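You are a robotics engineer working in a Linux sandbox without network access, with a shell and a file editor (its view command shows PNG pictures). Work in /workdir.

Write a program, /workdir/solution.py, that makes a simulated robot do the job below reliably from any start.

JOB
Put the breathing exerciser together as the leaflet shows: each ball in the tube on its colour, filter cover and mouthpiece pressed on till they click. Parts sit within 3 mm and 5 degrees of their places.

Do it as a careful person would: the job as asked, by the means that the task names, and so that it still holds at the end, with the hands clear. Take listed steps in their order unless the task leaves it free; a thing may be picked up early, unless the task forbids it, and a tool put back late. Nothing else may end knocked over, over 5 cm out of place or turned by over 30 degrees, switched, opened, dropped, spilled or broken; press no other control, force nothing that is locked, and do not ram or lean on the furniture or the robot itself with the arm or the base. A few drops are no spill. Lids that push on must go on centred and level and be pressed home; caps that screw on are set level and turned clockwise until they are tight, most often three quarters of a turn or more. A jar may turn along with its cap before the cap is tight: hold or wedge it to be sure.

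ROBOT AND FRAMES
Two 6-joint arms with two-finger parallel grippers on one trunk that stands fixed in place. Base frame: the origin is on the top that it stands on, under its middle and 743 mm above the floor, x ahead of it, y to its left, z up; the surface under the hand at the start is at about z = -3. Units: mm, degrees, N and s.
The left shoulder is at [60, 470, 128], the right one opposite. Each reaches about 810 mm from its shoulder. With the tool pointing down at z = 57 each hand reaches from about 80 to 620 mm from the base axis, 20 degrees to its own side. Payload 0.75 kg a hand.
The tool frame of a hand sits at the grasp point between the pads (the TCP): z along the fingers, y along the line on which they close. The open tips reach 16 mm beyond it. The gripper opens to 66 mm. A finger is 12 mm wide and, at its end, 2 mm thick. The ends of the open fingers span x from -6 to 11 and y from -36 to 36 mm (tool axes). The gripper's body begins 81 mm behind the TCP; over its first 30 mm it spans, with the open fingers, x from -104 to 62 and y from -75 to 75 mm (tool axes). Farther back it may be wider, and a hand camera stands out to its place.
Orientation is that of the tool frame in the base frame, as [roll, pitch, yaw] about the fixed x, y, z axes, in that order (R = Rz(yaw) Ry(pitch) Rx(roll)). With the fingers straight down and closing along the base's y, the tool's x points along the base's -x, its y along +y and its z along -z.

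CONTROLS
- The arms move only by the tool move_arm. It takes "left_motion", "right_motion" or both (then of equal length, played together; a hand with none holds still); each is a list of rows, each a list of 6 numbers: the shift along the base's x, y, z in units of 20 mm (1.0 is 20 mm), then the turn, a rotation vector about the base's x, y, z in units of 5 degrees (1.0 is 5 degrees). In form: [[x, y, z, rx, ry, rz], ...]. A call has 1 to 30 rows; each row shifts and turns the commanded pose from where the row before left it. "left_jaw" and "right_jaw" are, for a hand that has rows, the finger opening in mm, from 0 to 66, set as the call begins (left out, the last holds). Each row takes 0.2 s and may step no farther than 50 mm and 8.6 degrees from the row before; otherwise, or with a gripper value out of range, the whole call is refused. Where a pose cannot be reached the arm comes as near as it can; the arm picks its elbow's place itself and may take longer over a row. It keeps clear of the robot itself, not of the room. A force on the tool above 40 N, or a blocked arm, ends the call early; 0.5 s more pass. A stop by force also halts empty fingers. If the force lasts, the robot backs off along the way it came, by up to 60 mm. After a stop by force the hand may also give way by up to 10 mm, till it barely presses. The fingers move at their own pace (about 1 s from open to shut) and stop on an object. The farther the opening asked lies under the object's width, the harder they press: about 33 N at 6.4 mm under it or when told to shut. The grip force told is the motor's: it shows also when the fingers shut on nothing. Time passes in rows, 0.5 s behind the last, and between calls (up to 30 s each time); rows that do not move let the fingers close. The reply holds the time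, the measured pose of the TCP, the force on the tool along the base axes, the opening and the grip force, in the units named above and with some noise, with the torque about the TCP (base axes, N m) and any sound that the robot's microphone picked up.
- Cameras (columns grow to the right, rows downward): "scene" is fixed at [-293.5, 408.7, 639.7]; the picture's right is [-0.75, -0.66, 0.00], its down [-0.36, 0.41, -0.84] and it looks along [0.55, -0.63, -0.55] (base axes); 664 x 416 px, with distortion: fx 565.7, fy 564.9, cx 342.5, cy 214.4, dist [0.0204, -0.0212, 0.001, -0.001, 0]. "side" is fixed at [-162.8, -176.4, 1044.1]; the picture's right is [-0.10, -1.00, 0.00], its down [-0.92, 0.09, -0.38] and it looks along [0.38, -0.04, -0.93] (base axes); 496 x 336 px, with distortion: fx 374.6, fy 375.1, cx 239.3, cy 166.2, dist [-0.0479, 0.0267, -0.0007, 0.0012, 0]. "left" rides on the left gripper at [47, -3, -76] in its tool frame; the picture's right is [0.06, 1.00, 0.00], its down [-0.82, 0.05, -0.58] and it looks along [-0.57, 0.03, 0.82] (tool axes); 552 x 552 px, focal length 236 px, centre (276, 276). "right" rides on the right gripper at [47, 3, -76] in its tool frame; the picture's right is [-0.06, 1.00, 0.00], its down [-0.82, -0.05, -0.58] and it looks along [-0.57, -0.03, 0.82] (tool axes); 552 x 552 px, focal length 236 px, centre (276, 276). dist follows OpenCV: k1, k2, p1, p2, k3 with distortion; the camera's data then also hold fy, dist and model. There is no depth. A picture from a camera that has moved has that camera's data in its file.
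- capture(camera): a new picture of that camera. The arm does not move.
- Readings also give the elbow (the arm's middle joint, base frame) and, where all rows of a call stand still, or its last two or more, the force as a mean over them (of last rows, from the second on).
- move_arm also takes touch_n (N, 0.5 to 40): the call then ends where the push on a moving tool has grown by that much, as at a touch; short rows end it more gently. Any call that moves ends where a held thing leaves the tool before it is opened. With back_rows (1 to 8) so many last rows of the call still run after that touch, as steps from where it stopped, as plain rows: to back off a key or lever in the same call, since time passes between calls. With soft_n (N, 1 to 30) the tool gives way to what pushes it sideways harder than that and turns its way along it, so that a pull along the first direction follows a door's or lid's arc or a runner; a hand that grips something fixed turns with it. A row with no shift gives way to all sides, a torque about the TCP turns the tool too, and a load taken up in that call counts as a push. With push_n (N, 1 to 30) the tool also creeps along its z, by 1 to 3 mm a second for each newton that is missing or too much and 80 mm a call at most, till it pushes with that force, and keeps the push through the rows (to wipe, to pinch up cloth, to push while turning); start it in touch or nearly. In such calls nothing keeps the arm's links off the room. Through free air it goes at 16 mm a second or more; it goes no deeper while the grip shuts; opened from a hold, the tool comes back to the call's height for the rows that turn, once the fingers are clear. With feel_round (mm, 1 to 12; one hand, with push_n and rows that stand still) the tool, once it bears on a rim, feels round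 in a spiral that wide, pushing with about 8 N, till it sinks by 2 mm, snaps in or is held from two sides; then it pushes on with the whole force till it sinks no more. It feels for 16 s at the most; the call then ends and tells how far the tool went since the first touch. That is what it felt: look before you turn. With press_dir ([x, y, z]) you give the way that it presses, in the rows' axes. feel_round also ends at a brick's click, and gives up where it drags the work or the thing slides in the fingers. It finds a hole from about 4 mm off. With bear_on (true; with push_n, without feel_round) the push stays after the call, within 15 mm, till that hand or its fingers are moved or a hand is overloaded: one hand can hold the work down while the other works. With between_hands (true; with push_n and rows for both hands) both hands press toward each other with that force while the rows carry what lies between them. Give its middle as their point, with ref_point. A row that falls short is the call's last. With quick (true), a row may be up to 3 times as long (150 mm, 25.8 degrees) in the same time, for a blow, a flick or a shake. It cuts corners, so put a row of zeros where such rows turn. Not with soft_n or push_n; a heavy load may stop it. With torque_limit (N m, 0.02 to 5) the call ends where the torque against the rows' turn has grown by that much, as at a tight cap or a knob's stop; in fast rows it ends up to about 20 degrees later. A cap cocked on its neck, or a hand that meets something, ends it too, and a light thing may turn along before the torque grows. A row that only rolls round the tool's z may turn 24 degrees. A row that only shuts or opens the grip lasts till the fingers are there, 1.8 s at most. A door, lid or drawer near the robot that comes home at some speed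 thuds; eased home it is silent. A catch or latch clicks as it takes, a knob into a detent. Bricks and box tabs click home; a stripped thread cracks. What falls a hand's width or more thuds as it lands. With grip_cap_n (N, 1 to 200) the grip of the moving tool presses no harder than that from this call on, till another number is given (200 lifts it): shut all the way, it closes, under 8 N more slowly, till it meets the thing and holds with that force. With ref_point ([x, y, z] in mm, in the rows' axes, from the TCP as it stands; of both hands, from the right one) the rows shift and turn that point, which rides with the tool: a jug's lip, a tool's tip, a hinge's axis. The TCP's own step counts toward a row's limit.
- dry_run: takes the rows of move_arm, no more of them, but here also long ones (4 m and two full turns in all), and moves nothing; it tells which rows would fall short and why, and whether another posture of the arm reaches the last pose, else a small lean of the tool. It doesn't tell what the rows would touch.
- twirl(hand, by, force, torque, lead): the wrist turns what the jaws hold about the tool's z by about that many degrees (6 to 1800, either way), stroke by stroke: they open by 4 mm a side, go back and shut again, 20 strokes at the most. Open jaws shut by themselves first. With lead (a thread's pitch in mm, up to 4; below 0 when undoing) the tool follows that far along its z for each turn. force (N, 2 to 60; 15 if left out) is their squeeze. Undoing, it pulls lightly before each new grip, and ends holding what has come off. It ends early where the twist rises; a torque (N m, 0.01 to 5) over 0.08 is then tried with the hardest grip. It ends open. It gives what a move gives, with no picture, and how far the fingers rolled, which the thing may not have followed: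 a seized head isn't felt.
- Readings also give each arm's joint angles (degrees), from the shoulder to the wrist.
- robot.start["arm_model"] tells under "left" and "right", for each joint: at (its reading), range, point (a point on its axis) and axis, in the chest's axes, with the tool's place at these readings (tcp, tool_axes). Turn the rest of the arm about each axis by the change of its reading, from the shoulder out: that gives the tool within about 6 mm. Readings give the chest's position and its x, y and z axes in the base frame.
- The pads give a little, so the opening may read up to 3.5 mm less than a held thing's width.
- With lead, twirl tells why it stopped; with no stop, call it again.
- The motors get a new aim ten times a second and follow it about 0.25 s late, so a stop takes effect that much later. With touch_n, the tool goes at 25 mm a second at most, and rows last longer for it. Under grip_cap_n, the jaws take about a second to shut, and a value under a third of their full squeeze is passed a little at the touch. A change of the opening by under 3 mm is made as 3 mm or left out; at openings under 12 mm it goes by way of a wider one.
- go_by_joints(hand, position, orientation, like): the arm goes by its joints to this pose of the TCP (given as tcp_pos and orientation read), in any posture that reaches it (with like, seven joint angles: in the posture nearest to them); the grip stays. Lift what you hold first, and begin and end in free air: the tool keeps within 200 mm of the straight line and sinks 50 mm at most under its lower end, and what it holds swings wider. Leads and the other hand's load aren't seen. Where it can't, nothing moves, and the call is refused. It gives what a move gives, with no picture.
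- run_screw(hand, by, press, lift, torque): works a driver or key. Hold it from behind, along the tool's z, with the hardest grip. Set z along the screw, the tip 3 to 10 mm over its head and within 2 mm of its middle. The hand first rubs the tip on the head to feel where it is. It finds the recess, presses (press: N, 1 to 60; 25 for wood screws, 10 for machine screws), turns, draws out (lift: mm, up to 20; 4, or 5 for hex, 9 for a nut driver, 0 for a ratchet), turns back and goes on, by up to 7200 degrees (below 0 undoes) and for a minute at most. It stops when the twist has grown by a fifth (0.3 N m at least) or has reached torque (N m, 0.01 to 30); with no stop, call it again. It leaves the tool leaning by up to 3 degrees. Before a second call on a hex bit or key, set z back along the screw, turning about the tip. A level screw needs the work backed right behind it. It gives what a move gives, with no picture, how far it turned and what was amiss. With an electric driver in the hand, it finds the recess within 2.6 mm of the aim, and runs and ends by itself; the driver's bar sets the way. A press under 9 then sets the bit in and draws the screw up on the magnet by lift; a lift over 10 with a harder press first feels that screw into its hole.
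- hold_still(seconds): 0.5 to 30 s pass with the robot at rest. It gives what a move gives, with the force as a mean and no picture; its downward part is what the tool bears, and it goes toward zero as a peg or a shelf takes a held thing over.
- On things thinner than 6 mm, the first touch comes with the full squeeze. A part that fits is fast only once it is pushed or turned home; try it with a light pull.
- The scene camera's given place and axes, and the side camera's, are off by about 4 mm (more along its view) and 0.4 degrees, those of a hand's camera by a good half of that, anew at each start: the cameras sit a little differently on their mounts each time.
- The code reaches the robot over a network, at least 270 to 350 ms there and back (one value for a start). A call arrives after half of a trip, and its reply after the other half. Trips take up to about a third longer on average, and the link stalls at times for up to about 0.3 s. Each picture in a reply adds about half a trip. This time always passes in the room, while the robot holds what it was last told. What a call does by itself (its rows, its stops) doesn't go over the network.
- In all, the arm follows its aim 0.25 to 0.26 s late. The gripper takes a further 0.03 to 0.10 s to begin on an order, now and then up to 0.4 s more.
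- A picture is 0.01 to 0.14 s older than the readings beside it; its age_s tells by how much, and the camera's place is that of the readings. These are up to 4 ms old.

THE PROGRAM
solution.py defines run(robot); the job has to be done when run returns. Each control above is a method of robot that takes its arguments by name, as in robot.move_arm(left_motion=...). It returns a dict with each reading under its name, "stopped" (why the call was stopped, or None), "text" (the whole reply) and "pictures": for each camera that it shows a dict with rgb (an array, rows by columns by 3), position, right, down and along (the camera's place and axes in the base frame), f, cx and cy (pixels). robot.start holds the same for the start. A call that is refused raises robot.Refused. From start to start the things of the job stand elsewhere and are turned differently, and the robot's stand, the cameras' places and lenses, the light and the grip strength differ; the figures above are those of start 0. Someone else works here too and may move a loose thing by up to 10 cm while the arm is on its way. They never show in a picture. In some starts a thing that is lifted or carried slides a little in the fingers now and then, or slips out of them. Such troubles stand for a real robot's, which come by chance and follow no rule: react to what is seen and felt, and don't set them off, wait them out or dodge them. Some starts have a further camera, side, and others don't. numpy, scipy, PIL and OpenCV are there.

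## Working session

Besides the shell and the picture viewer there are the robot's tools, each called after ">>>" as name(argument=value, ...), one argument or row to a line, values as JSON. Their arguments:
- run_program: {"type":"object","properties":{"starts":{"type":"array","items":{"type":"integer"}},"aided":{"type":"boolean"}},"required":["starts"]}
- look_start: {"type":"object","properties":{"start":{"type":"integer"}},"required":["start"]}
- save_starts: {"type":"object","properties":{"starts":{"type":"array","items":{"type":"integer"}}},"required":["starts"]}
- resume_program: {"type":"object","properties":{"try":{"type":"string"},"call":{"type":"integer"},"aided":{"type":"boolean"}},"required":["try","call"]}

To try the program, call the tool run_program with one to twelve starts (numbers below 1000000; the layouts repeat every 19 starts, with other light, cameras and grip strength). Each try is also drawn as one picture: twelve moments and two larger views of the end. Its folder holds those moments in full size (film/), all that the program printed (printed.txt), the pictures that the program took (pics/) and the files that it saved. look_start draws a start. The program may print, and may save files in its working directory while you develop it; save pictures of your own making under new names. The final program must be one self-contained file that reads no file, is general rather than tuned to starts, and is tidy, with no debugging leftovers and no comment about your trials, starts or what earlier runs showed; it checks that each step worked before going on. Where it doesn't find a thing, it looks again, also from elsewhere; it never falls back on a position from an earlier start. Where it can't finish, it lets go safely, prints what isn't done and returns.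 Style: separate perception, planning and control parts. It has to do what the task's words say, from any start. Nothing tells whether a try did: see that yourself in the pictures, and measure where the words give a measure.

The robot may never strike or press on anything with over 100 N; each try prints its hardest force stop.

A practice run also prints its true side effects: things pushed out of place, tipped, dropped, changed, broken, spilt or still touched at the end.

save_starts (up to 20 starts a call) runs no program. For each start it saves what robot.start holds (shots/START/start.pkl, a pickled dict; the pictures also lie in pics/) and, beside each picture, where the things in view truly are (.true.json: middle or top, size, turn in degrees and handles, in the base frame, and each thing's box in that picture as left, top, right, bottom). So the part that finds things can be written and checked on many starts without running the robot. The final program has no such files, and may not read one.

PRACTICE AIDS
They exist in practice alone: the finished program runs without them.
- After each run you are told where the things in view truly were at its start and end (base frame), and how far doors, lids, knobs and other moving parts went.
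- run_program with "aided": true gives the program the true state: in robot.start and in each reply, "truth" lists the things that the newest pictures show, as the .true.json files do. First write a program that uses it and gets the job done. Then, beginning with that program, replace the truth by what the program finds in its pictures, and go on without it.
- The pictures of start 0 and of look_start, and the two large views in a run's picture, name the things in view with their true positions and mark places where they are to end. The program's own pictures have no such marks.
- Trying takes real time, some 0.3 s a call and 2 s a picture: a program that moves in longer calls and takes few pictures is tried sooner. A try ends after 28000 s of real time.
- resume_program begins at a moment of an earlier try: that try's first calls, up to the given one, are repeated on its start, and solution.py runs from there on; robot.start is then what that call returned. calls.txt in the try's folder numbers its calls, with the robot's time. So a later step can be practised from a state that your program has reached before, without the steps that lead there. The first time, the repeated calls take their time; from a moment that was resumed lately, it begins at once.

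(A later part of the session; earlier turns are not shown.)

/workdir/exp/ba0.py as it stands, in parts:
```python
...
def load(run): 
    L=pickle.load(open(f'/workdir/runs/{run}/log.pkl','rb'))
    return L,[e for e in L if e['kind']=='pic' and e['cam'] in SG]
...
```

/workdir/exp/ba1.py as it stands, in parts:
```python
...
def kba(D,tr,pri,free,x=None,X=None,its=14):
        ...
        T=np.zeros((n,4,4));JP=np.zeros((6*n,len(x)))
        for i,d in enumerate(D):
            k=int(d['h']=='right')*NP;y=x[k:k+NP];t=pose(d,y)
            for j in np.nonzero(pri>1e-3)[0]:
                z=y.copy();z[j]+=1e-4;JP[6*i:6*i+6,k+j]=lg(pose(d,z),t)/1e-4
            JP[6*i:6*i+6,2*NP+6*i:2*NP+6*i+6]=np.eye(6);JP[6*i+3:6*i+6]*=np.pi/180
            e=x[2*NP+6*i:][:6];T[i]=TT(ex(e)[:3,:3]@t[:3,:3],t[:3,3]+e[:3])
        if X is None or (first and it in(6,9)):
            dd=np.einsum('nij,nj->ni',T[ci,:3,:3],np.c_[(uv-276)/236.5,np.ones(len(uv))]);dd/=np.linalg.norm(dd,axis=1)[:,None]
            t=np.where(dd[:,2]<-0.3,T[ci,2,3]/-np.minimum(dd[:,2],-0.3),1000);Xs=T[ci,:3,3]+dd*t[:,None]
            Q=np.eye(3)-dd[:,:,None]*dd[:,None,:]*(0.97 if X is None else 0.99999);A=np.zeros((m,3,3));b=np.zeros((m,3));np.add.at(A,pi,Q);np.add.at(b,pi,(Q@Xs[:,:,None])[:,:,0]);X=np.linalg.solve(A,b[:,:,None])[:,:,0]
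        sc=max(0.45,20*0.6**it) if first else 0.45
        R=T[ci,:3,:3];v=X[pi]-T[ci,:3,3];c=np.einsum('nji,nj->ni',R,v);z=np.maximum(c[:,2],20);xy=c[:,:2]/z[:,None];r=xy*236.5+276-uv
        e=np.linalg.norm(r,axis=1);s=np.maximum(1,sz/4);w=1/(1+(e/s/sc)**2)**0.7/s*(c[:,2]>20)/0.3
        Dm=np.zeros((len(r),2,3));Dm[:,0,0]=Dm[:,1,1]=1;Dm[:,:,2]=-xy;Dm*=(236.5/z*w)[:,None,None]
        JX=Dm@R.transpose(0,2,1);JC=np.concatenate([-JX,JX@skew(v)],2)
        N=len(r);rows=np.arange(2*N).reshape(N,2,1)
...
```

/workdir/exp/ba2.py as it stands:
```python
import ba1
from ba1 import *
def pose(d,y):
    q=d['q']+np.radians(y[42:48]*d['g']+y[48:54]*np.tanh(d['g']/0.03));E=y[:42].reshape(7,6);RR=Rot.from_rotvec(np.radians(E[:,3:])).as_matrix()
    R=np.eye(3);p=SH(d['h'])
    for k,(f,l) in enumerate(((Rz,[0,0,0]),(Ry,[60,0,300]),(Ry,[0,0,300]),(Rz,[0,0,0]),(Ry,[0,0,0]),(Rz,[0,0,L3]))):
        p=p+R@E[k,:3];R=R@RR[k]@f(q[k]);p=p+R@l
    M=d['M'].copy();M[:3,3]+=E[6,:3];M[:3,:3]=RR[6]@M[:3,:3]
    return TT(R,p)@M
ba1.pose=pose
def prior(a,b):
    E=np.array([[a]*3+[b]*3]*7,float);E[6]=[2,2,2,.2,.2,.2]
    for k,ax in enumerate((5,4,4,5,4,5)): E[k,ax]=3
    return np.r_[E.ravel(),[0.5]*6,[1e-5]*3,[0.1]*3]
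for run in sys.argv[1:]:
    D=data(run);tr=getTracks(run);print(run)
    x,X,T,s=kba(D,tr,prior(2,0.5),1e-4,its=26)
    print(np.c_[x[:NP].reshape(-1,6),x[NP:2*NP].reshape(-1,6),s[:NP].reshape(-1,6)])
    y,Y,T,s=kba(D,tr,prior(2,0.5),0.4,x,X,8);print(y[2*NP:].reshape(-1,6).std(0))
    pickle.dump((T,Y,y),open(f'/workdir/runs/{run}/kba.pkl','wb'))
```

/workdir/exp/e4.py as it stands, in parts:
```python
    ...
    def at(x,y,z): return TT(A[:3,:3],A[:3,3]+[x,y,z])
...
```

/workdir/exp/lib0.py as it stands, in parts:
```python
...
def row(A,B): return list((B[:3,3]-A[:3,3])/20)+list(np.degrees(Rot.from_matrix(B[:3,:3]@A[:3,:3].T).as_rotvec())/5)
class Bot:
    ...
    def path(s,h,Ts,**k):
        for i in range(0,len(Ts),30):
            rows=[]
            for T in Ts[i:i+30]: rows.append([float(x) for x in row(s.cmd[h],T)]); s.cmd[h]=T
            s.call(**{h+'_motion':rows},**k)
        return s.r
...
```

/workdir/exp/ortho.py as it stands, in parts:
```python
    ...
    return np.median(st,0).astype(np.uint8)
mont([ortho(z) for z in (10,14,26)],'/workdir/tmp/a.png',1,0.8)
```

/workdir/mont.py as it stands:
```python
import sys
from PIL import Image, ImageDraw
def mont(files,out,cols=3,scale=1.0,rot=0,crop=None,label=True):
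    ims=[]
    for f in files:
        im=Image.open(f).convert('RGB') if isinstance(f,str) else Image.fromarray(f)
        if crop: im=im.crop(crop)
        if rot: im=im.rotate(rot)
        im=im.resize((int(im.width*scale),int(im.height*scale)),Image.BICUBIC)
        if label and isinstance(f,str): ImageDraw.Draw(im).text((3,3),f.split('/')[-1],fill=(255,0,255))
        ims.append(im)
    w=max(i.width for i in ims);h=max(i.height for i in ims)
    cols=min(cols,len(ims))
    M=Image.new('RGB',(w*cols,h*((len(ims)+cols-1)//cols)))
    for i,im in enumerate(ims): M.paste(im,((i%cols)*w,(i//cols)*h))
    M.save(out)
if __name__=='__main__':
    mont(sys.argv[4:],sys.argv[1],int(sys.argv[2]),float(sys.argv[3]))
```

```bash
mkdir -p /workdir/src && cd /workdir && cat > src/a_geometry.py <<'E'
"""Puts the breathing exerciser together.

Sections: geometry, arm model, shapes, perception, planning, control and the job itself.
Lengths are in mm and angles in radians; a pose is a 4 x 4 matrix in the base frame.
"""
import itertools
from dataclasses import dataclass, field
from functools import cached_property

import cv2
import numpy as np
from scipy import ndimage, sparse
from scipy.sparse.csgraph import connected_components
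from scipy.spatial.transform import Rotation

# ======================================================================================
# Geometry
# ======================================================================================

DEG = np.pi / 180
X, Y, Z = range(3)
UP = np.array([0.0, 0.0, 1.0])


def norm(v):
    return np.linalg.norm(v, axis=-1)


def unit(v):
    return v / (norm(v)[..., None] + 1e-12)


def make_pose(rotation=np.eye(3), position=np.zeros(3)):
    rotation, position = np.asarray(rotation), np.asarray(position)
    pose = np.zeros(np.broadcast_shapes(rotation.shape[:-2], position.shape[:-1]) + (4, 4))
    pose[..., :3, :3], pose[..., :3, 3], pose[..., 3, 3] = rotation, position, 1
    return pose


def shift(x=0.0, y=0.0, z=0.0):
    return make_pose(position=np.stack(np.broadcast_arrays(x, y, z), -1))


def turn(axis, angle):
    i, j = (axis + 1) % 3, (axis + 2) % 3
    pose = np.tile(np.eye(4), np.shape(angle) + (1, 1))
    pose[..., i, i] = pose[..., j, j] = np.cos(angle)
    pose[..., j, i], pose[..., i, j] = np.sin(angle), -np.sin(angle)
    return pose


def inverse(pose):
    back = np.swapaxes(pose[..., :3, :3], -1, -2)
    return make_pose(back, -(back @ pose[..., :3, 3:])[..., 0])


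def apply(pose, points):
    """Points (n, 3) under one pose, or under each of a stack of poses."""
    return points @ np.swapaxes(pose[..., :3, :3], -1, -2) + pose[..., None, :3, 3]


def nudge(pose, step):
    """The pose shifted by step[:3] and turned about its origin by the vector step[3:]."""
    step = np.asarray(step, float)
    spin = Rotation.from_rotvec(step[..., 3:]).as_matrix()
    return make_pose(spin @ pose[..., :3, :3], pose[..., :3, 3] + step[..., :3])


def step_between(start, end):
    """The step for which nudge(start, step) is end."""
    spin = Rotation.from_matrix(end[..., :3, :3] @ np.swapaxes(start[..., :3, :3], -1, -2))
    return np.concatenate([end[..., :3, 3] - start[..., :3, 3], spin.as_rotvec()], -1)


def cross_matrix(v):
    return np.cross(np.eye(3), v[..., None, :])


def grid(*axes):
    """All combinations of the values, one to a row."""
    return np.stack(np.meshgrid(*axes, indexing="ij"), -1).reshape(-1, len(axes)).astype(float)


E
cat > src/b_arm_model.py <<'E'
# ======================================================================================
# Arm model
# ======================================================================================

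HANDS = ("left", "right")
SHOULDER = {"left": np.array([60.0, 470.0, 128.0]), "right": np.array([60.0, -470.0, 128.0])}
JOINT_AXES = (Z, Y, Y, Z, Y, Z)
UPPER_ARM, ELBOW_OFFSET, FOREARM, HAND_LENGTH = 300.0, 60.0, 300.0, 199.7
LINKS = shift([0, ELBOW_OFFSET, 0, 0, 0, 0], 0, [0, UPPER_ARM, FOREARM, 0, 0, HAND_LENGTH])
# The part of each joint's range that keeps off its stops and off singular postures.
JOINT_LOW, JOINT_HIGH = DEG * np.array([[-150, -70, 33, -160, 16, -165],
                                        [150, 66, 168, 160, 120, 165]])


def nominal_joints(hand, tool):
    """Joint angles of the ideal arm for tool poses; NaN where they are out of reach."""
    wrist = tool[..., :3, 3] - HAND_LENGTH * tool[..., :3, Z] - SHOULDER[hand]
    upper, kink = np.hypot(UPPER_ARM, ELBOW_OFFSET), np.arctan2(ELBOW_OFFSET, UPPER_ARM)
    cosine = (norm(wrist) ** 2 - upper ** 2 - FOREARM ** 2) / (2 * upper * FOREARM)
    bend = np.arccos(np.where(abs(cosine) <= 1, cosine, np.nan))
    waist = np.arctan2(wrist[..., Y], wrist[..., X])
    lean = (np.arctan2(norm(wrist[..., :2]), wrist[..., Z])
            - np.arctan2(FOREARM * np.sin(bend), upper + FOREARM * np.cos(bend)))
    rest = turn(Y, -lean - bend) @ turn(Z, -waist) @ tool
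    return np.stack([waist, lean - kink, bend + kink,
                     np.arctan2(rest[..., Y, Z], rest[..., X, Z]),
                     np.arccos(np.clip(rest[..., Z, Z], -1, 1)),
                     np.arctan2(rest[..., Z, Y], -rest[..., Z, X])], -1)


def joint_margin(joints):
    """How far the joints are from leaving their ranges; below zero outside them."""
    return np.nan_to_num(np.minimum(joints - JOINT_LOW, JOINT_HIGH - joints).min(-1), nan=-1.0)


class ArmModel:
    """Where an arm truly is for given joint readings.

    errors holds a small shift and turn ahead of each joint and, last, of the camera's mount.
    """

    def __init__(self, hand, mount=np.eye(4)):
        self.hand, self.nominal_mount = hand, mount
        self.errors = np.zeros((7, 6))

    @property
    def mount(self):
        return nudge(self.nominal_mount, self.errors[6])

    def frames(self, joints):
        """The frame of each joint, ahead of its turn, and last that of the tool."""
        pose, frames = make_pose(position=SHOULDER[self.hand]), []
        for k, error in enumerate(nudge(np.eye(4), self.errors[:6])):
            frames.append(pose @ error)
            pose = frames[-1] @ turn(JOINT_AXES[k], joints[..., k]) @ LINKS[k]
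        return np.stack(np.broadcast_arrays(*frames, pose), -3)

    def tool(self, joints):
        return self.frames(joints)[..., 6, :, :]

    def camera(self, joints):
        return self.tool(joints) @ self.mount

    def joints(self, tool):
        """The joint readings at which the tool has the given poses."""
        wanted = joints = nominal_joints(self.hand, tool)
        for _ in range(4):
            error = wanted - nominal_joints(self.hand, self.tool(joints))
            joints = joints + (error + np.pi) % (2 * np.pi) - np.pi
        return joints

    def jacobian(self, joints, point):
        """Shift of a point that rides on the tool, and the tool's turn, for each joint."""
        frames = self.frames(joints)[:6]
        axes = frames[range(6), :3, JOINT_AXES]
        return np.hstack([np.cross(axes, point - frames[:, :3, 3]), axes]).T


E
cat > src/e_calibration.py <<'E'
# ======================================================================================
# Perception: calibrating the arms from their own pictures
# ======================================================================================

def detect_features(view):
    sift = cv2.SIFT_create(2000, contrastThreshold=0.012, enable_precise_upscale=True)
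    grey = cv2.cvtColor(view.rgb, cv2.COLOR_RGB2GRAY)
    clear = cv2.erode(view.clear.astype(np.uint8), np.ones((9, 9)))
    spots, codes = sift.detectAndCompute(grey, clear)
    if codes is None:
        return np.zeros((0, 3)), np.zeros((0, 128), np.float32)
    return (np.array([(*spot.pt, spot.size) for spot in spots]),
            np.sqrt(codes / (codes.sum(1, keepdims=True) + 1e-6)))


def match_features(first, second, lens):
    """Index pairs of features that are each other's clear best and fit one camera motion."""
    none = np.zeros((0, 2), int)
    if min(len(first[0]), len(second[0])) < 20:
        return none
    likeness = first[1] @ second[1].T
    mine, best, best_back = np.arange(len(likeness)), likeness.argmax(1), likeness.argmax(0)
    top = likeness[mine, best]
    likeness[mine, best] = 0
    pairs = np.c_[mine, best][(best_back[best] == mine) & (1 - top < 0.62 * (1 - likeness.max(1)))]
    if len(pairs) < 16:
        return none
    _, fits = cv2.findEssentialMat(first[0][pairs[:, 0], :2], second[0][pairs[:, 1], :2], lens,
                                   cv2.USAC_FAST, 0.99, 1.0)
    return none if fits is None or fits.sum() < 14 else pairs[fits[:, 0] > 0]


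def feature_tracks(views):
    """For each sighting of a point that shows in several views: view, point, pixel and size."""
    features = [detect_features(view) for view in views]
    first = np.cumsum([0] + [len(spots) for spots, _ in features])
    links = np.vstack([match_features(features[i], features[j], views[i].lens) + first[[i, j]]
                       for i, j in itertools.combinations(range(len(views)), 2)])
    graph = sparse.coo_matrix((np.ones(len(links)), links.T), (first[-1], first[-1]))
    point = connected_components(graph, directed=False)[1]
    view = np.repeat(np.arange(len(views)), np.diff(first))
    _, group, count = np.unique(point * len(views) + view, return_inverse=True, return_counts=True)
    keep = count[group] == 1
    keep &= np.bincount(point, keep)[point] >= 3
    spots = np.vstack([spots for spots, _ in features])[keep]
    return view[keep], np.unique(point[keep], return_inverse=True)[1], spots[:, :2], spots[:, 2]


def sum_by(index, values):
    total = np.zeros((index.max() + 1,) + values.shape[1:])
    np.add.at(total, index, values)
    return total


def block_rows(blocks, columns, count):
    """A sparse matrix with one block in each block row, in the given block column."""
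    shape = (blocks.shape[0] * blocks.shape[1], count * blocks.shape[2])
    return sparse.bsr_matrix((blocks, columns, np.arange(len(blocks) + 1)), shape).tocsr()


class Calibration:
    """Bundle adjustment of both arms' errors and of the points that their cameras saw."""

    MIDDLE = np.array([300.0, 0.0, 250.0])

    def __init__(self, views, models):
        self.views, self.models = views, models
        self.view, self.point, self.pixel, size = feature_tracks(views)
        self.blur = np.maximum(1, size / 4)
        lenses = np.array([view.lens for view in views])[self.view]
        self.focal = lenses[:, 0, :1]
        self.slope = (self.pixel - lenses[:, :2, 2]) / self.focal
        spread = np.tile([1.0] * 3 + [0.4 * DEG] * 3, (7, 1))
        spread[range(6), 3 + np.array(JOINT_AXES)] = 3 * DEG
        spread[6] = [0.3] * 3 + [0.2 * DEG] * 3
        self.stiffness = np.tile(spread.ravel() ** -2, len(HANDS))
        self.expected = self.errors() * np.tile(np.repeat([0] * 6 + [1], 6), len(HANDS))
        self.points = self.point_spread = self.miss = None

    def errors(self):
        return np.concatenate([self.models[hand].errors.ravel() for hand in HANDS])

    def solve(self):
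        """Updates the arm models and returns the well-fixed points."""
        for step in range(26):
            if step in (0, 6, 9):
                self.triangulate(trust=0.99999 if step else 0.97)
            self.improve(tolerance=max(0.45, 20 * 0.65 ** step))
        good = np.bincount(self.point, self.miss < 1)
        return self.points[(good >= 3) & (self.point_spread < 2.5)]

    def triangulate(self, trust):
        cameras = np.array([view.pose for view in self.views])[self.view]
        rays = unit(np.einsum("nij,nj->ni", cameras[:, :3, :3],
                              np.c_[self.slope, np.ones(len(cameras))]))
        reach = cameras[:, Z, 3] / np.maximum(-rays[:, Z], 0.3)
        guess = cameras[:, :3, 3] + rays * reach[:, None]
        across = np.eye(3) - trust * rays[:, :, None] * rays[:, None, :]
        self.points = np.linalg.solve(sum_by(self.point, across),
                                      sum_by(self.point, across @ guess[..., None]))[..., 0]

    def camera_by_errors(self):
        """How each view's camera shifts and turns with each of the arms' errors."""
        result = np.zeros((len(self.views), 6, len(HANDS), 7, 6))
        for rows, view in zip(result, self.views):
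            frames = view.model.frames(view.joints)
            levers = frames[:, :3, 3] - view.pose[:3, 3]
            levers[6] = 0
            for k, axes in enumerate(frames[:, :3, :3]):
                rows[:, HANDS.index(view.model.hand), k] = np.block(
                    [[axes, cross_matrix(levers[k]) @ axes], [np.zeros((3, 3)), axes]])
        return result.reshape(6 * len(self.views), -1)

    def improve(self, tolerance):
        cameras = np.array([view.pose for view in self.views])[self.view]
        back = cameras[:, :3, :3].transpose(0, 2, 1)
        sight = self.points[self.point] - cameras[:, :3, 3]
        local = (back @ sight[..., None])[..., 0]
        depth = np.maximum(local[:, Z:], 20)
        slope = local[:, :2] / depth
        miss = (slope - self.slope) * self.focal
        self.miss = norm(miss)
        weight = ((1 + (self.miss / self.blur / tolerance) ** 2) ** -0.7
                  * (local[:, Z] > 20) / (0.3 * self.blur))[:, None]
        by_point = (back[:, :2] - slope[..., None] * back[:, 2:]) * (
            self.focal * weight / depth)[..., None]
        by_camera = np.concatenate([-by_point, by_point @ cross_matrix(sight)], 2)
        distance = norm(self.points - self.MIDDLE)
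        spread = np.linalg.inv(sum_by(self.point, by_point.transpose(0, 2, 1) @ by_point)
                               + np.eye(3) / (3 * distance[:, None, None]) ** 2)
        self.point_spread = np.sqrt(np.trace(spread, axis1=1, axis2=2))

        count, residual = len(self.points), (miss * weight).ravel()
        a = block_rows(by_camera, self.view, len(self.views))
        b = block_rows(by_point, self.point, count)
        spread, mixed = block_rows(spread, np.arange(count), count), a.T @ b
        chain = self.camera_by_errors()
        normal = chain.T @ (a.T @ a - mixed @ spread @ mixed.T).toarray() @ chain
        pull = chain.T @ (a.T @ residual - mixed @ (spread @ (b.T @ residual)))
        change = -np.linalg.solve(normal + np.diag(self.stiffness),
                                  pull + self.stiffness * (self.errors() - self.expected))
        moves = -(spread @ (b.T @ residual + mixed.T @ (chain @ change))).reshape(-1, 3)
        self.points += moves * np.minimum(1, 0.3 * distance / (norm(moves) + 1e-9))[:, None]
        for hand, part in zip(HANDS, change.reshape(len(HANDS), 7, 6)):
            self.models[hand].errors += part


E
cat > exp/t_cal.py <<'E'
import pickle,sys,time
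for f in 'a_geometry b_arm_model e_calibration'.split(): exec(open(f'/workdir/src/{f}.py').read())
np.set_printoptions(suppress=True,linewidth=200,precision=2)
def camT(p): return make_pose(Rotation.from_matrix(np.array([p['right'],p['down'],p['along']]).T).as_matrix(),p['position'])
def rd(r,h): return make_pose(Rotation.from_euler('xyz',r[h+'_orientation'],degrees=True).as_matrix(),r[h+'_tcp_pos'])
class V:
    lens=np.array([[236.5,0,275.5],[0,236.5,275.5],[0,0,1]])
    @property
    def pose(s): return s.model.camera(s.joints)
def getviews(run,mix,models=None):
    L=pickle.load(open(f'/workdir/runs/{run}/log.pkl','rb'));P=[e for e in L if e['kind']=='pic' and e['cam'] in HANDS];views=[];new=models is None;models=models or {}
    for h in HANDS:
        E=[e for e in P if e['cam']==h];M=np.median([inverse(rd(e['r'],h))@camT(e['pic']) for e in E],0);M[:3,:3]=Rotation.from_matrix(M[:3,:3]).as_matrix()
        if new: models[h]=ArmModel(h,M)
        M=models[h].nominal_mount
        m=cv2.dilate((np.percentile([e['pic']['rgb'].max(2) for e in E],85,axis=0)<75).astype(np.uint8),np.ones((5,5)))==0
        for e in E:
            v=V();v.e=e;v.rgb=e['pic']['rgb'];v.clear=m;v.model=models[h];v.qa=nominal_joints(h,camT(e['pic'])@inverse(M));v.qb=nominal_joints(h,rd(e['r'],h))
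            if abs(v.qa-v.qb).max()>0.3*DEG: v.qb=v.qa
            v.joints=v.qa*(1-mix)+v.qb*mix;views.append(v)
    return views,models
if __name__=='__main__':
  for run in sys.argv[1:]:
    views,models=getviews(run,0);t=time.time();c=Calibration(views,models);print(time.time()-t)
    c.stiffness.reshape(2,7,6)[:,6,:3]=0.25
    P=c.solve();print(time.time()-t,len(P))
    for mix in (0,1,0.5):
        for v in views: v.joints=v.qa*(1-mix)+v.qb*mix
        for i in range(8): c.improve(0.45)
        print(mix,np.median(c.miss),np.log1p((np.minimum(c.miss/c.blur,3)/0.45)**2).sum())
    print(np.hstack([models[h].errors/[1,1,1,DEG,DEG,DEG] for h in HANDS]));print(np.std([v.qa-v.qb for v in views],0)/DEG*100)
    print([ (m.nominal_mount[:3,3],Rotation.from_matrix(m.nominal_mount[:3,:3]).as_euler('xyz',degrees=True)) for m in models.values()])
    pickle.dump({h:(m.nominal_mount,m.errors) for h,m in models.items()},open(f'/workdir/runs/{run}/cal.pkl','wb'))
E
python3 exp/t_cal.py 003_start1 003_start2
```

```text
65.52772641181946
67.74488711357117 712
0 0.4775667011636847 19388.992661795546
1 0.5664690260275353 20490.937713865
0.5 0.49304765235570436 19578.114096279474
[[ 0.05  1.57  0.05 -0.31 -0.22  1.57 -0.   -1.57 -0.03  0.21  0.23 -0.25]
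 [-2.38 -0.29  0.04  0.05  0.28  0.03 -1.58 -0.37 -0.04  0.02  0.16 -0.  ]
 [-0.5  -0.29 -2.6   0.03  0.48  0.2  -0.23 -0.37 -1.15  0.01 -0.68  0.08]
 [ 0.48 -0.27 -0.88  0.2  -0.38 -2.58  0.01 -0.37 -0.12  0.34 -0.07  4.25]
 [-1.02 -0.4  -0.93 -0.06  3.22 -0.05 -0.13  0.11 -0.12 -0.16 -0.43  0.08]
 [-1.13 -0.37  0.28  0.24  0.05  1.3   0.81  0.07 -0.6  -0.14 -0.    2.88]
 [ 2.48 -0.39  1.1   0.04  0.12  0.01 -2.75 -1.07 -2.4  -0.16  0.02  0.02]]
[ 3.13  6.35 10.27  7.64  9.65  7.83]
[(array([ 46.33,  -2.35, -75.73]), array([-35.13,  -0.01,  86.52])), (array([ 47.59,   2.81, -74.6 ]), array([-35.09,   0.  ,  93.37]))]
45.13065695762634
47.25895810127258 613
0 0.5608889657475387 18913.293294694624
1 0.6087161677548018 19487.325017657084
0.5 0.5657688297663138 19017.58030903183
[[ 0.03  0.23  0.14 -0.26  0.04  1.54 -0.03 -0.23 -0.14 -0.1  -0.03  1.52]
 [-2.13  0.35  0.14  0.11 -0.07  0.03 -0.64  0.14 -0.14  0.15 -0.11  0.03]
 [-0.15  0.35 -0.75 -0.03 -0.66 -0.17 -0.06  0.14 -0.27  0.02  0.15 -0.16]
 [ 0.12  0.36  0.41 -0.26 -0.15 -3.96  0.37  0.16 -0.18 -0.02 -0.32 -3.19]
 [-0.09  0.51  0.4   0.2  -0.5  -0.07 -1.72  0.21 -0.09 -0.06 -2.89 -0.05]
 [ 0.21  0.52  0.25  0.08 -0.01 -2.34  0.03  0.2  -0.4   0.12 -0.06  4.44]
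 [-0.39  0.62  1.01  0.15  0.02 -0.02  3.71  0.13 -1.58 -0.04 -0.16  0.02]]
[3.06 5.53 9.6  6.47 9.78 6.5 ]
[(array([ 46.33,  -2.26, -75.82]), array([-35.06,   0.02,  86.59])), (array([ 47.62,   2.72, -74.59]), array([-35.09,   0.02,  93.43]))]
```

```bash
cd /workdir/exp && python3 ba2.py 003_start1 003_start2
```

```text
003_start1
  median 0.4512 cost 18234.3
[[ 0.03  1.77 -0.13  0.   -0.27  1.5  -0.03 -1.77  0.14  0.13  0.27 -0.22  1.99  1.79  1.92  0.21  0.35  0.52]
 [-1.99  0.07 -0.13 -0.01  0.21  0.04 -1.97 -0.45  0.14  0.06  0.62 -0.01  0.55  1.64  1.92  0.03  0.38  0.49]
 [-0.41  0.07 -2.24 -0.05 -0.18  0.15 -0.07 -0.45 -1.13 -0.   -1.19  0.14  1.94  1.64  0.83  0.02  0.49  0.02]
 [-0.02  0.07 -1.05  0.11  0.   -2.6  -0.36 -0.45 -0.2   0.38  0.07  4.23  1.59  1.64  1.46  0.04  0.31  0.49]
 [ 0.03 -0.19 -1.05 -0.    3.21 -0.07  1.39 -0.26 -0.2  -0.19 -0.46  0.12  0.38  1.42  1.46  0.03  0.49  0.49]
 [-1.03 -0.19 -0.12  0.15  0.09  1.24  1.48 -0.26 -2.25 -0.16 -0.01  2.94  0.23  1.42  1.44  0.03  0.49  0.2 ]
 [ 2.53 -0.42 -0.12  0.04  0.12  0.01 -2.63 -1.11 -2.25 -0.16  0.03  0.02  0.14  0.17  1.44  0.    0.01  0.2 ]
 [ 0.   -0.01  0.09  0.09 -0.37  0.71  0.   -0.04 -0.01 -0.29 -0.25  0.02  0.5   0.    0.02  0.07  0.06  0.45]
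 [ 0.    0.    0.   -0.02 -0.01 -0.02  0.    0.    0.   -0.    0.01  0.03  0.    0.    0.    0.    0.01  0.02]]
  median 0.4147 cost 17678.7
[0.14 0.16 0.18 0.02 0.02 0.02]
003_start2
  median 0.4937 cost 16673.1
[[ 0.08  0.36  0.43 -0.23 -0.09  1.34 -0.07 -0.36 -0.42 -0.21  0.09  1.46  1.99  1.79  1.92  0.21  0.35  0.52]
 [-2.49  0.24  0.43 -0.02  0.08  0.04 -0.41 -0.06 -0.43  0.06 -0.46  0.04  0.64  1.64  1.92  0.03  0.38  0.49]
 [-0.    0.24 -0.41 -0.09 -0.85 -0.06 -0.18 -0.06 -1.01  0.01 -0.75 -0.05  1.94  1.64  0.85  0.02  0.5   0.03]
 [ 0.25  0.24  0.29 -0.24 -0.11 -3.91  0.78 -0.06 -0.04 -0.   -0.28 -3.2   1.59  1.64  1.46  0.05  0.31  0.49]
 [-0.33  0.73  0.29  0.08 -0.51 -0.11 -1.55  0.5  -0.04 -0.07 -2.76 -0.09  0.37  1.42  1.46  0.03  0.49  0.49]
 [-0.02  0.73  0.67  0.07 -0.01 -2.26  0.62  0.5  -2.18  0.13 -0.08  4.53  0.26  1.42  1.45  0.03  0.49  0.2 ]
 [-0.22  0.57  0.67  0.14  0.03 -0.01  3.82 -0.06 -2.18 -0.09 -0.13  0.02  0.14  0.16  1.45  0.01  0.01  0.2 ]
 [ 0.   -0.01  0.02  0.01  0.04  0.04  0.    0.03  0.25 -0.29 -0.28  0.06  0.5   0.    0.03  0.08  0.07  0.45]
 [ 0.    0.    0.   -0.   -0.02 -0.01  0.    0.    0.    0.   -0.    0.06  0.    0.    0.    0.    0.04  0.02]]
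  median 0.4484 cost 16012.2
[0.19 0.24 0.19 0.03 0.04 0.03]
```

```bash
cd /workdir && python3 - <<'E'
import re
s=open('src/b_arm_model.py').read()
s=s.replace('''class ArmModel:
    """Where an arm truly is for given joint readings.

    errors holds a small shift and turn ahead of each joint and, last, of the camera's mount.
    """
''','''def gravity_loads(joints):
    """The share of its greatest load under gravity that each joint bears."""
    _, lean, bend, twist, wrist, _ = np.moveaxis(joints, -1, 0)
    out, up = np.sin(lean + bend), np.cos(lean + bend)
    hand = out * np.cos(wrist) + up * np.cos(twist) * np.sin(wrist)
    return np.stack([0 * out, 0.5 * np.sin(lean + 0.2) + 0.4 * out + 0.1 * hand,
                     0.8 * out + 0.2 * hand, -out * np.sin(twist) * np.sin(wrist),
                     up * np.sin(wrist) + out * np.cos(twist) * np.cos(wrist), 0 * out], -1)


class ArmModel:
    """Where an arm truly is for given joint readings.

    Rows 0 to 5 of errors hold a small shift and turn ahead of each joint, row 6 those of the
    camera's mount, and row 7 how far each joint gives under gravity.
    """
''').replace("np.zeros((7, 6))","np.zeros((8, 6))").replace('''        for k, error in enumerate(nudge''','''        joints = joints + self.errors[7] * gravity_loads(joints)
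        for k, error in enumerate(nudge''')
open('src/b_arm_model.py','w').write(s)
s=open('src/e_calibration.py').read()
s=s.replace("(7, 1))","(8, 1))").replace("[0] * 6 + [1], 6","[0] * 6 + [1, 0], 6").replace("len(HANDS), 7, 6","len(HANDS), 8, 6").replace('''        self.stiffness =''','''        spread[7] = 0.4 * DEG
        self.stiffness =''').replace('''            for k, axes in enumerate(frames[:, :3, :3]):
                rows[:, HANDS.index(view.model.hand), k] = np.block(
                    [[axes, cross_matrix(levers[k]) @ axes], [np.zeros((3, 3)), axes]])
''','''            own = rows[:, HANDS.index(view.model.hand)]
            for k, axes in enumerate(frames[:, :3, :3]):
                own[:, k] = np.block([[axes, cross_matrix(levers[k]) @ axes], [0 * axes, axes]])
            own[:, 7] = (view.model.jacobian(view.joints, view.pose[:3, 3])
                         * gravity_loads(view.joints))
''')
open('src/e_calibration.py','w').write(s)
E
sed -i 's/reshape(2,7,6)/reshape(2,8,6)/; s/for mix in (0,1,0.5)/for mix in (1,0.5,0)/' exp/t_cal.py; (OMP_NUM_THREADS=1 python3 exp/t_cal.py 003_start1 003_start8 > tmp/o1 & OMP_NUM_THREADS=1 python3 exp/t_cal.py 003_start2 003_start10 >tmp/o2; wait; cat tmp/o1 tmp/o2)
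```

```text
68.36343622207642
71.11145853996277 704
1 0.5632943132752836 20487.33399504117
0.5 0.4950713574148896 19537.121891178762
0 0.4683242213494297 19296.99584401764
[[ 0.05  1.7  -0.08  0.04 -0.19  1.49 -0.   -1.7   0.08  0.15  0.19 -0.24]
 [-1.44  0.35 -0.08  0.1   0.07  0.03 -1.17 -0.35  0.07  0.03  0.6  -0.  ]
 [-0.53  0.35 -2.63 -0.07 -0.08  0.16 -0.14 -0.35 -0.78 -0.   -1.1   0.11]
 [ 0.01  0.35 -1.22  0.04 -0.02 -2.6  -0.19 -0.34 -0.32  0.36  0.1   4.27]
 [ 0.03 -0.45 -1.22  0.04  3.27 -0.04  1.08 -0.36 -0.33 -0.16 -0.46  0.08]
 [-0.97 -0.43 -0.05  0.14  0.06  1.28  1.28 -0.42 -0.7  -0.18  0.    2.9 ]
 [ 2.41 -0.38 -0.19  0.04  0.11  0.01 -2.79 -1.07 -2.82 -0.15  0.01  0.02]
 [ 0.   -0.    0.   -0.09 -0.24  0.    0.   -0.01 -0.   -0.19 -0.11  0.  ]]
[ 3.13  6.35 10.27  7.64  9.65  7.83]
[(array([ 46.33,  -2.35, -75.73]), array([-35.13,  -0.01,  86.52])), (array([ 47.59,   2.81, -74.6 ]), array([-35.09,   0.  ,  93.37]))]
39.06967902183533
41.679290771484375 606
1 0.591302009057681 17112.43016560406
0.5 0.5186941945535771 16426.90160229342
0 0.493435513993237 16189.694310663304
[[ 0.   -0.59  0.02  0.31 -0.04 -1.98  0.01  0.59 -0.01 -0.36  0.05 -0.8 ]
 [-1.11  0.96  0.01  0.06  0.38 -0.03 -0.2  -0.   -0.01 -0.09  0.08 -0.01]
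 [ 0.07  0.96  0.23 -0.08 -0.51  0.01  0.19 -0.    0.86 -0.05 -0.48  0.  ]
 [ 0.07  0.95  0.3  -0.23 -0.    3.93  0.05 -0.    0.4  -0.01 -0.05  0.7 ]
 [ 0.92 -0.28  0.28  0.13 -1.49  0.07 -0.26 -0.1   0.39 -0.02  1.72  0.01]
 [ 0.06 -0.28  0.11  0.03 -0.02 -3.43  0.17 -0.09 -0.24 -0.11  0.03 -0.74]
 [ 0.08 -0.04  0.44 -0.07  0.02 -0.01  1.11  1.73 -0.97 -0.01  0.13 -0.02]
 [ 0.   -0.01  0.   -0.03 -0.22  0.    0.   -0.   -0.   -0.24 -0.06  0.  ]]
[2.05 5.32 9.32 5.94 6.5  5.86]
[(array([ 46.32,  -2.35, -75.75]), array([-35.13,   0.02,  86.54])), (array([ 47.62,   2.77, -74.61]), array([-35.12,  -0.01,  93.37]))]
46.96220779418945
49.693886280059814 618
1 0.5997206976270173 19420.089692485268
0.5 0.5622103850818231 18967.91521855665
0 0.5574114804828733 18868.53292912943
[[ 0.03  0.32  0.18 -0.19 -0.01  1.43 -0.03 -0.32 -0.18 -0.27  0.03  1.47]
 [-1.95  0.19  0.18 -0.03 -0.09  0.03  0.46  0.36 -0.18  0.11 -0.23  0.03]
 [-0.16  0.19 -0.82 -0.07 -0.67 -0.09  0.    0.36  0.03 -0.04 -0.16 -0.09]
 [ 0.25  0.21  0.1  -0.23 -0.25 -3.93  0.21  0.37 -0.25 -0.08 -0.2  -3.22]
 [-0.86  0.64  0.11  0.07 -0.53 -0.07 -0.87  0.24 -0.21 -0.04 -2.86 -0.06]
 [ 0.64  0.67  0.15  0.07 -0.01 -2.25  0.84  0.17 -0.67  0.06 -0.06  4.5 ]
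 [-0.26  0.53  0.62  0.13  0.02 -0.01  3.72 -0.06 -2.69 -0.09 -0.16  0.02]
 [ 0.   -0.    0.   -0.1   0.02  0.    0.    0.    0.   -0.11 -0.23  0.  ]]
[3.06 5.53 9.6  6.47 9.78 6.5 ]
[(array([ 46.33,  -2.26, -75.82]), array([-35.06,   0.02,  86.59])), (array([ 47.62,   2.72, -74.59]), array([-35.09,   0.02,  93.43]))]
39.01937413215637
41.88574028015137 841
1 0.5816267052976458 19510.388041785496
0.5 0.5335015672384937 18973.71661923025
0 0.5279645845266183 18886.446493429125
[[ 0.03  1.02 -0.04 -0.35 -0.23  1.46  0.01 -1.02  0.06  0.47  0.25 -1.01]
 [-2.69  0.02 -0.06 -0.05  0.27  0.03 -1.69  0.43  0.04 -0.04  0.56 -0.02]
 [-0.15  0.02 -0.76  0.    0.09 -0.22 -0.32  0.43 -1.62 -0.06 -0.89 -0.13]
 [-0.03  0.02 -0.17 -0.13  0.01 -3.82 -0.09  0.44 -0.48 -0.2   0.09  3.65]
 [-0.49  0.48 -0.16  0.15 -1.57 -0.07  0.25  0.19 -0.49  0.15 -1.69  0.06]
 [-0.53  0.46  0.37 -0.02 -0.03 -2.12 -0.63  0.18 -0.54 -0.29 -0.04 -1.02]
 [-0.73 -2.36  1.5  -0.02  0.09  0.01 -1.14 -1.51 -2.15  0.07  0.3   0.01]
 [ 0.    0.    0.    0.1   0.11  0.    0.   -0.    0.01  0.29 -0.06  0.  ]]
[3.1  4.05 7.17 7.35 6.54 6.68]
[(array([ 46.24,  -2.3 , -75.77]), array([-35.11,   0.02,  86.62])), (array([ 47.54,   2.83, -74.54]), array([-35.1 ,   0.01,  93.45]))]
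```

```bash
cd /workdir && python3 - <<'E'
import re
s=open('src/b_arm_model.py').read()
s=s[:s.index('def gravity_loads')]+s[s.index('class ArmModel'):]
s=s.replace('''    Rows 0 to 5 of errors hold a small shift and turn ahead of each joint, row 6 those of the
    camera's mount, and row 7 how far each joint gives under gravity.
''','''    errors holds a small shift and turn ahead of each joint and, last, of the camera's mount.
''').replace("(8, 6)","(7, 6)").replace('''        joints = joints + self.errors[7] * gravity_loads(joints)
''','')
open('src/b_arm_model.py','w').write(s)
s=open('src/e_calibration.py').read()
s=s.replace("(8, 1))","(7, 1))").replace("[1, 0], 6","[1], 6").replace("len(HANDS), 8, 6","len(HANDS), 7, 6").replace('''        spread[7] = 0.4 * DEG
''','').replace('''            own[:, 7] = (view.model.jacobian(view.joints, view.pose[:3, 3])
                         * gravity_loads(view.joints))
''','')
open('src/e_calibration.py','w').write(s)
E
sed -i 's/reshape(2,8,6)/reshape(2,7,6)/; s/for mix in (1,0.5,0)/for mix in (0,)/' exp/t_cal.py; (OMP_NUM_THREADS=1 python3 exp/t_cal.py 003_start1 003_start8 003_start11 > tmp/o1 & OMP_NUM_THREADS=1 python3 exp/t_cal.py 003_start2 003_start10 003_start13 >tmp/o2; wait)
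cat > exp/t_carve.py <<'E'
from t_cal import *
sys.path.insert(0,'/workdir')
from mont import mont
models={}
for h,(M,e) in pickle.load(open('/workdir/runs/003_start1/cal.pkl','rb')).items(): models[h]=ArmModel(h,M);models[h].errors=e
views,_=getviews('004_start1',0,models)
S=[v for v in views if v.model.hand=='left'][21:35]
ims=[]
for v in S:
    T=models['right'].tool(nominal_joints('right',rd(v.e['r'],'right')));C=inverse(v.pose)@T;c=inverse(C)[:3,3];print(c,v.e['r']['right_finger_gap'])
    ax=0 if abs(c[1])>abs(c[0]) else 1
    if min(abs(c[:2]))>0.5*max(abs(c[:2])): continue
    g=grid(np.arange(-230,30,1/2.5),np.arange(-120,120,1/2.5));P=np.zeros((len(g),3));P[:,2]=g[:,0];P[:,ax]=g[:,1]
    p=apply(C,P);uv=(p[:,:2]/p[:,2:]*236.5+275.5).astype('f').reshape(650,600,2)
    im=cv2.remap(v.rgb,uv[...,0],uv[...,1],cv2.INTER_CUBIC);im=(255*(im/255)**0.5).astype(np.uint8)
    for z in range(-220,30,20):
        for x in range(-100,120,20): cv2.circle(im,(int((x+120)*2.5),int((z+230)*2.5)),1+(x==0 or z%100==0),(255,0,0),-1)
    cv2.putText(im,'xy'[ax]+str(c.round()),(5,20),0,0.6,(0,0,255));ims.append(im)
mont(ims[:6],'/workdir/tmp/a.png',3,1)
E
cd exp; python3 t_carve.py
```

```text
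[ 153.91 -266.29 -170.4 ] 65.9
[-217.45 -218.64 -166.31] 65.9
[-309.97    0.19 -162.29] 65.9
[-219.47  220.77 -166.19] 65.9
[   2.81  311.82 -171.58] 65.9
[ 218.45  219.53 -176.25] 65.9
[ 307.94    2.56 -179.46] 65.9
[ 149.85 -266.91 -171.27] 0.0
[-216.83 -218.05 -166.92] 0.0
[-309.89    3.63 -164.93] 0.0
[-217.56  222.3  -167.89] 0.0
[   2.32  311.15 -172.24] 0.0
[ 219.52  218.11 -175.37] 0.0
[ 307.53    1.58 -180.28] 0.0
```

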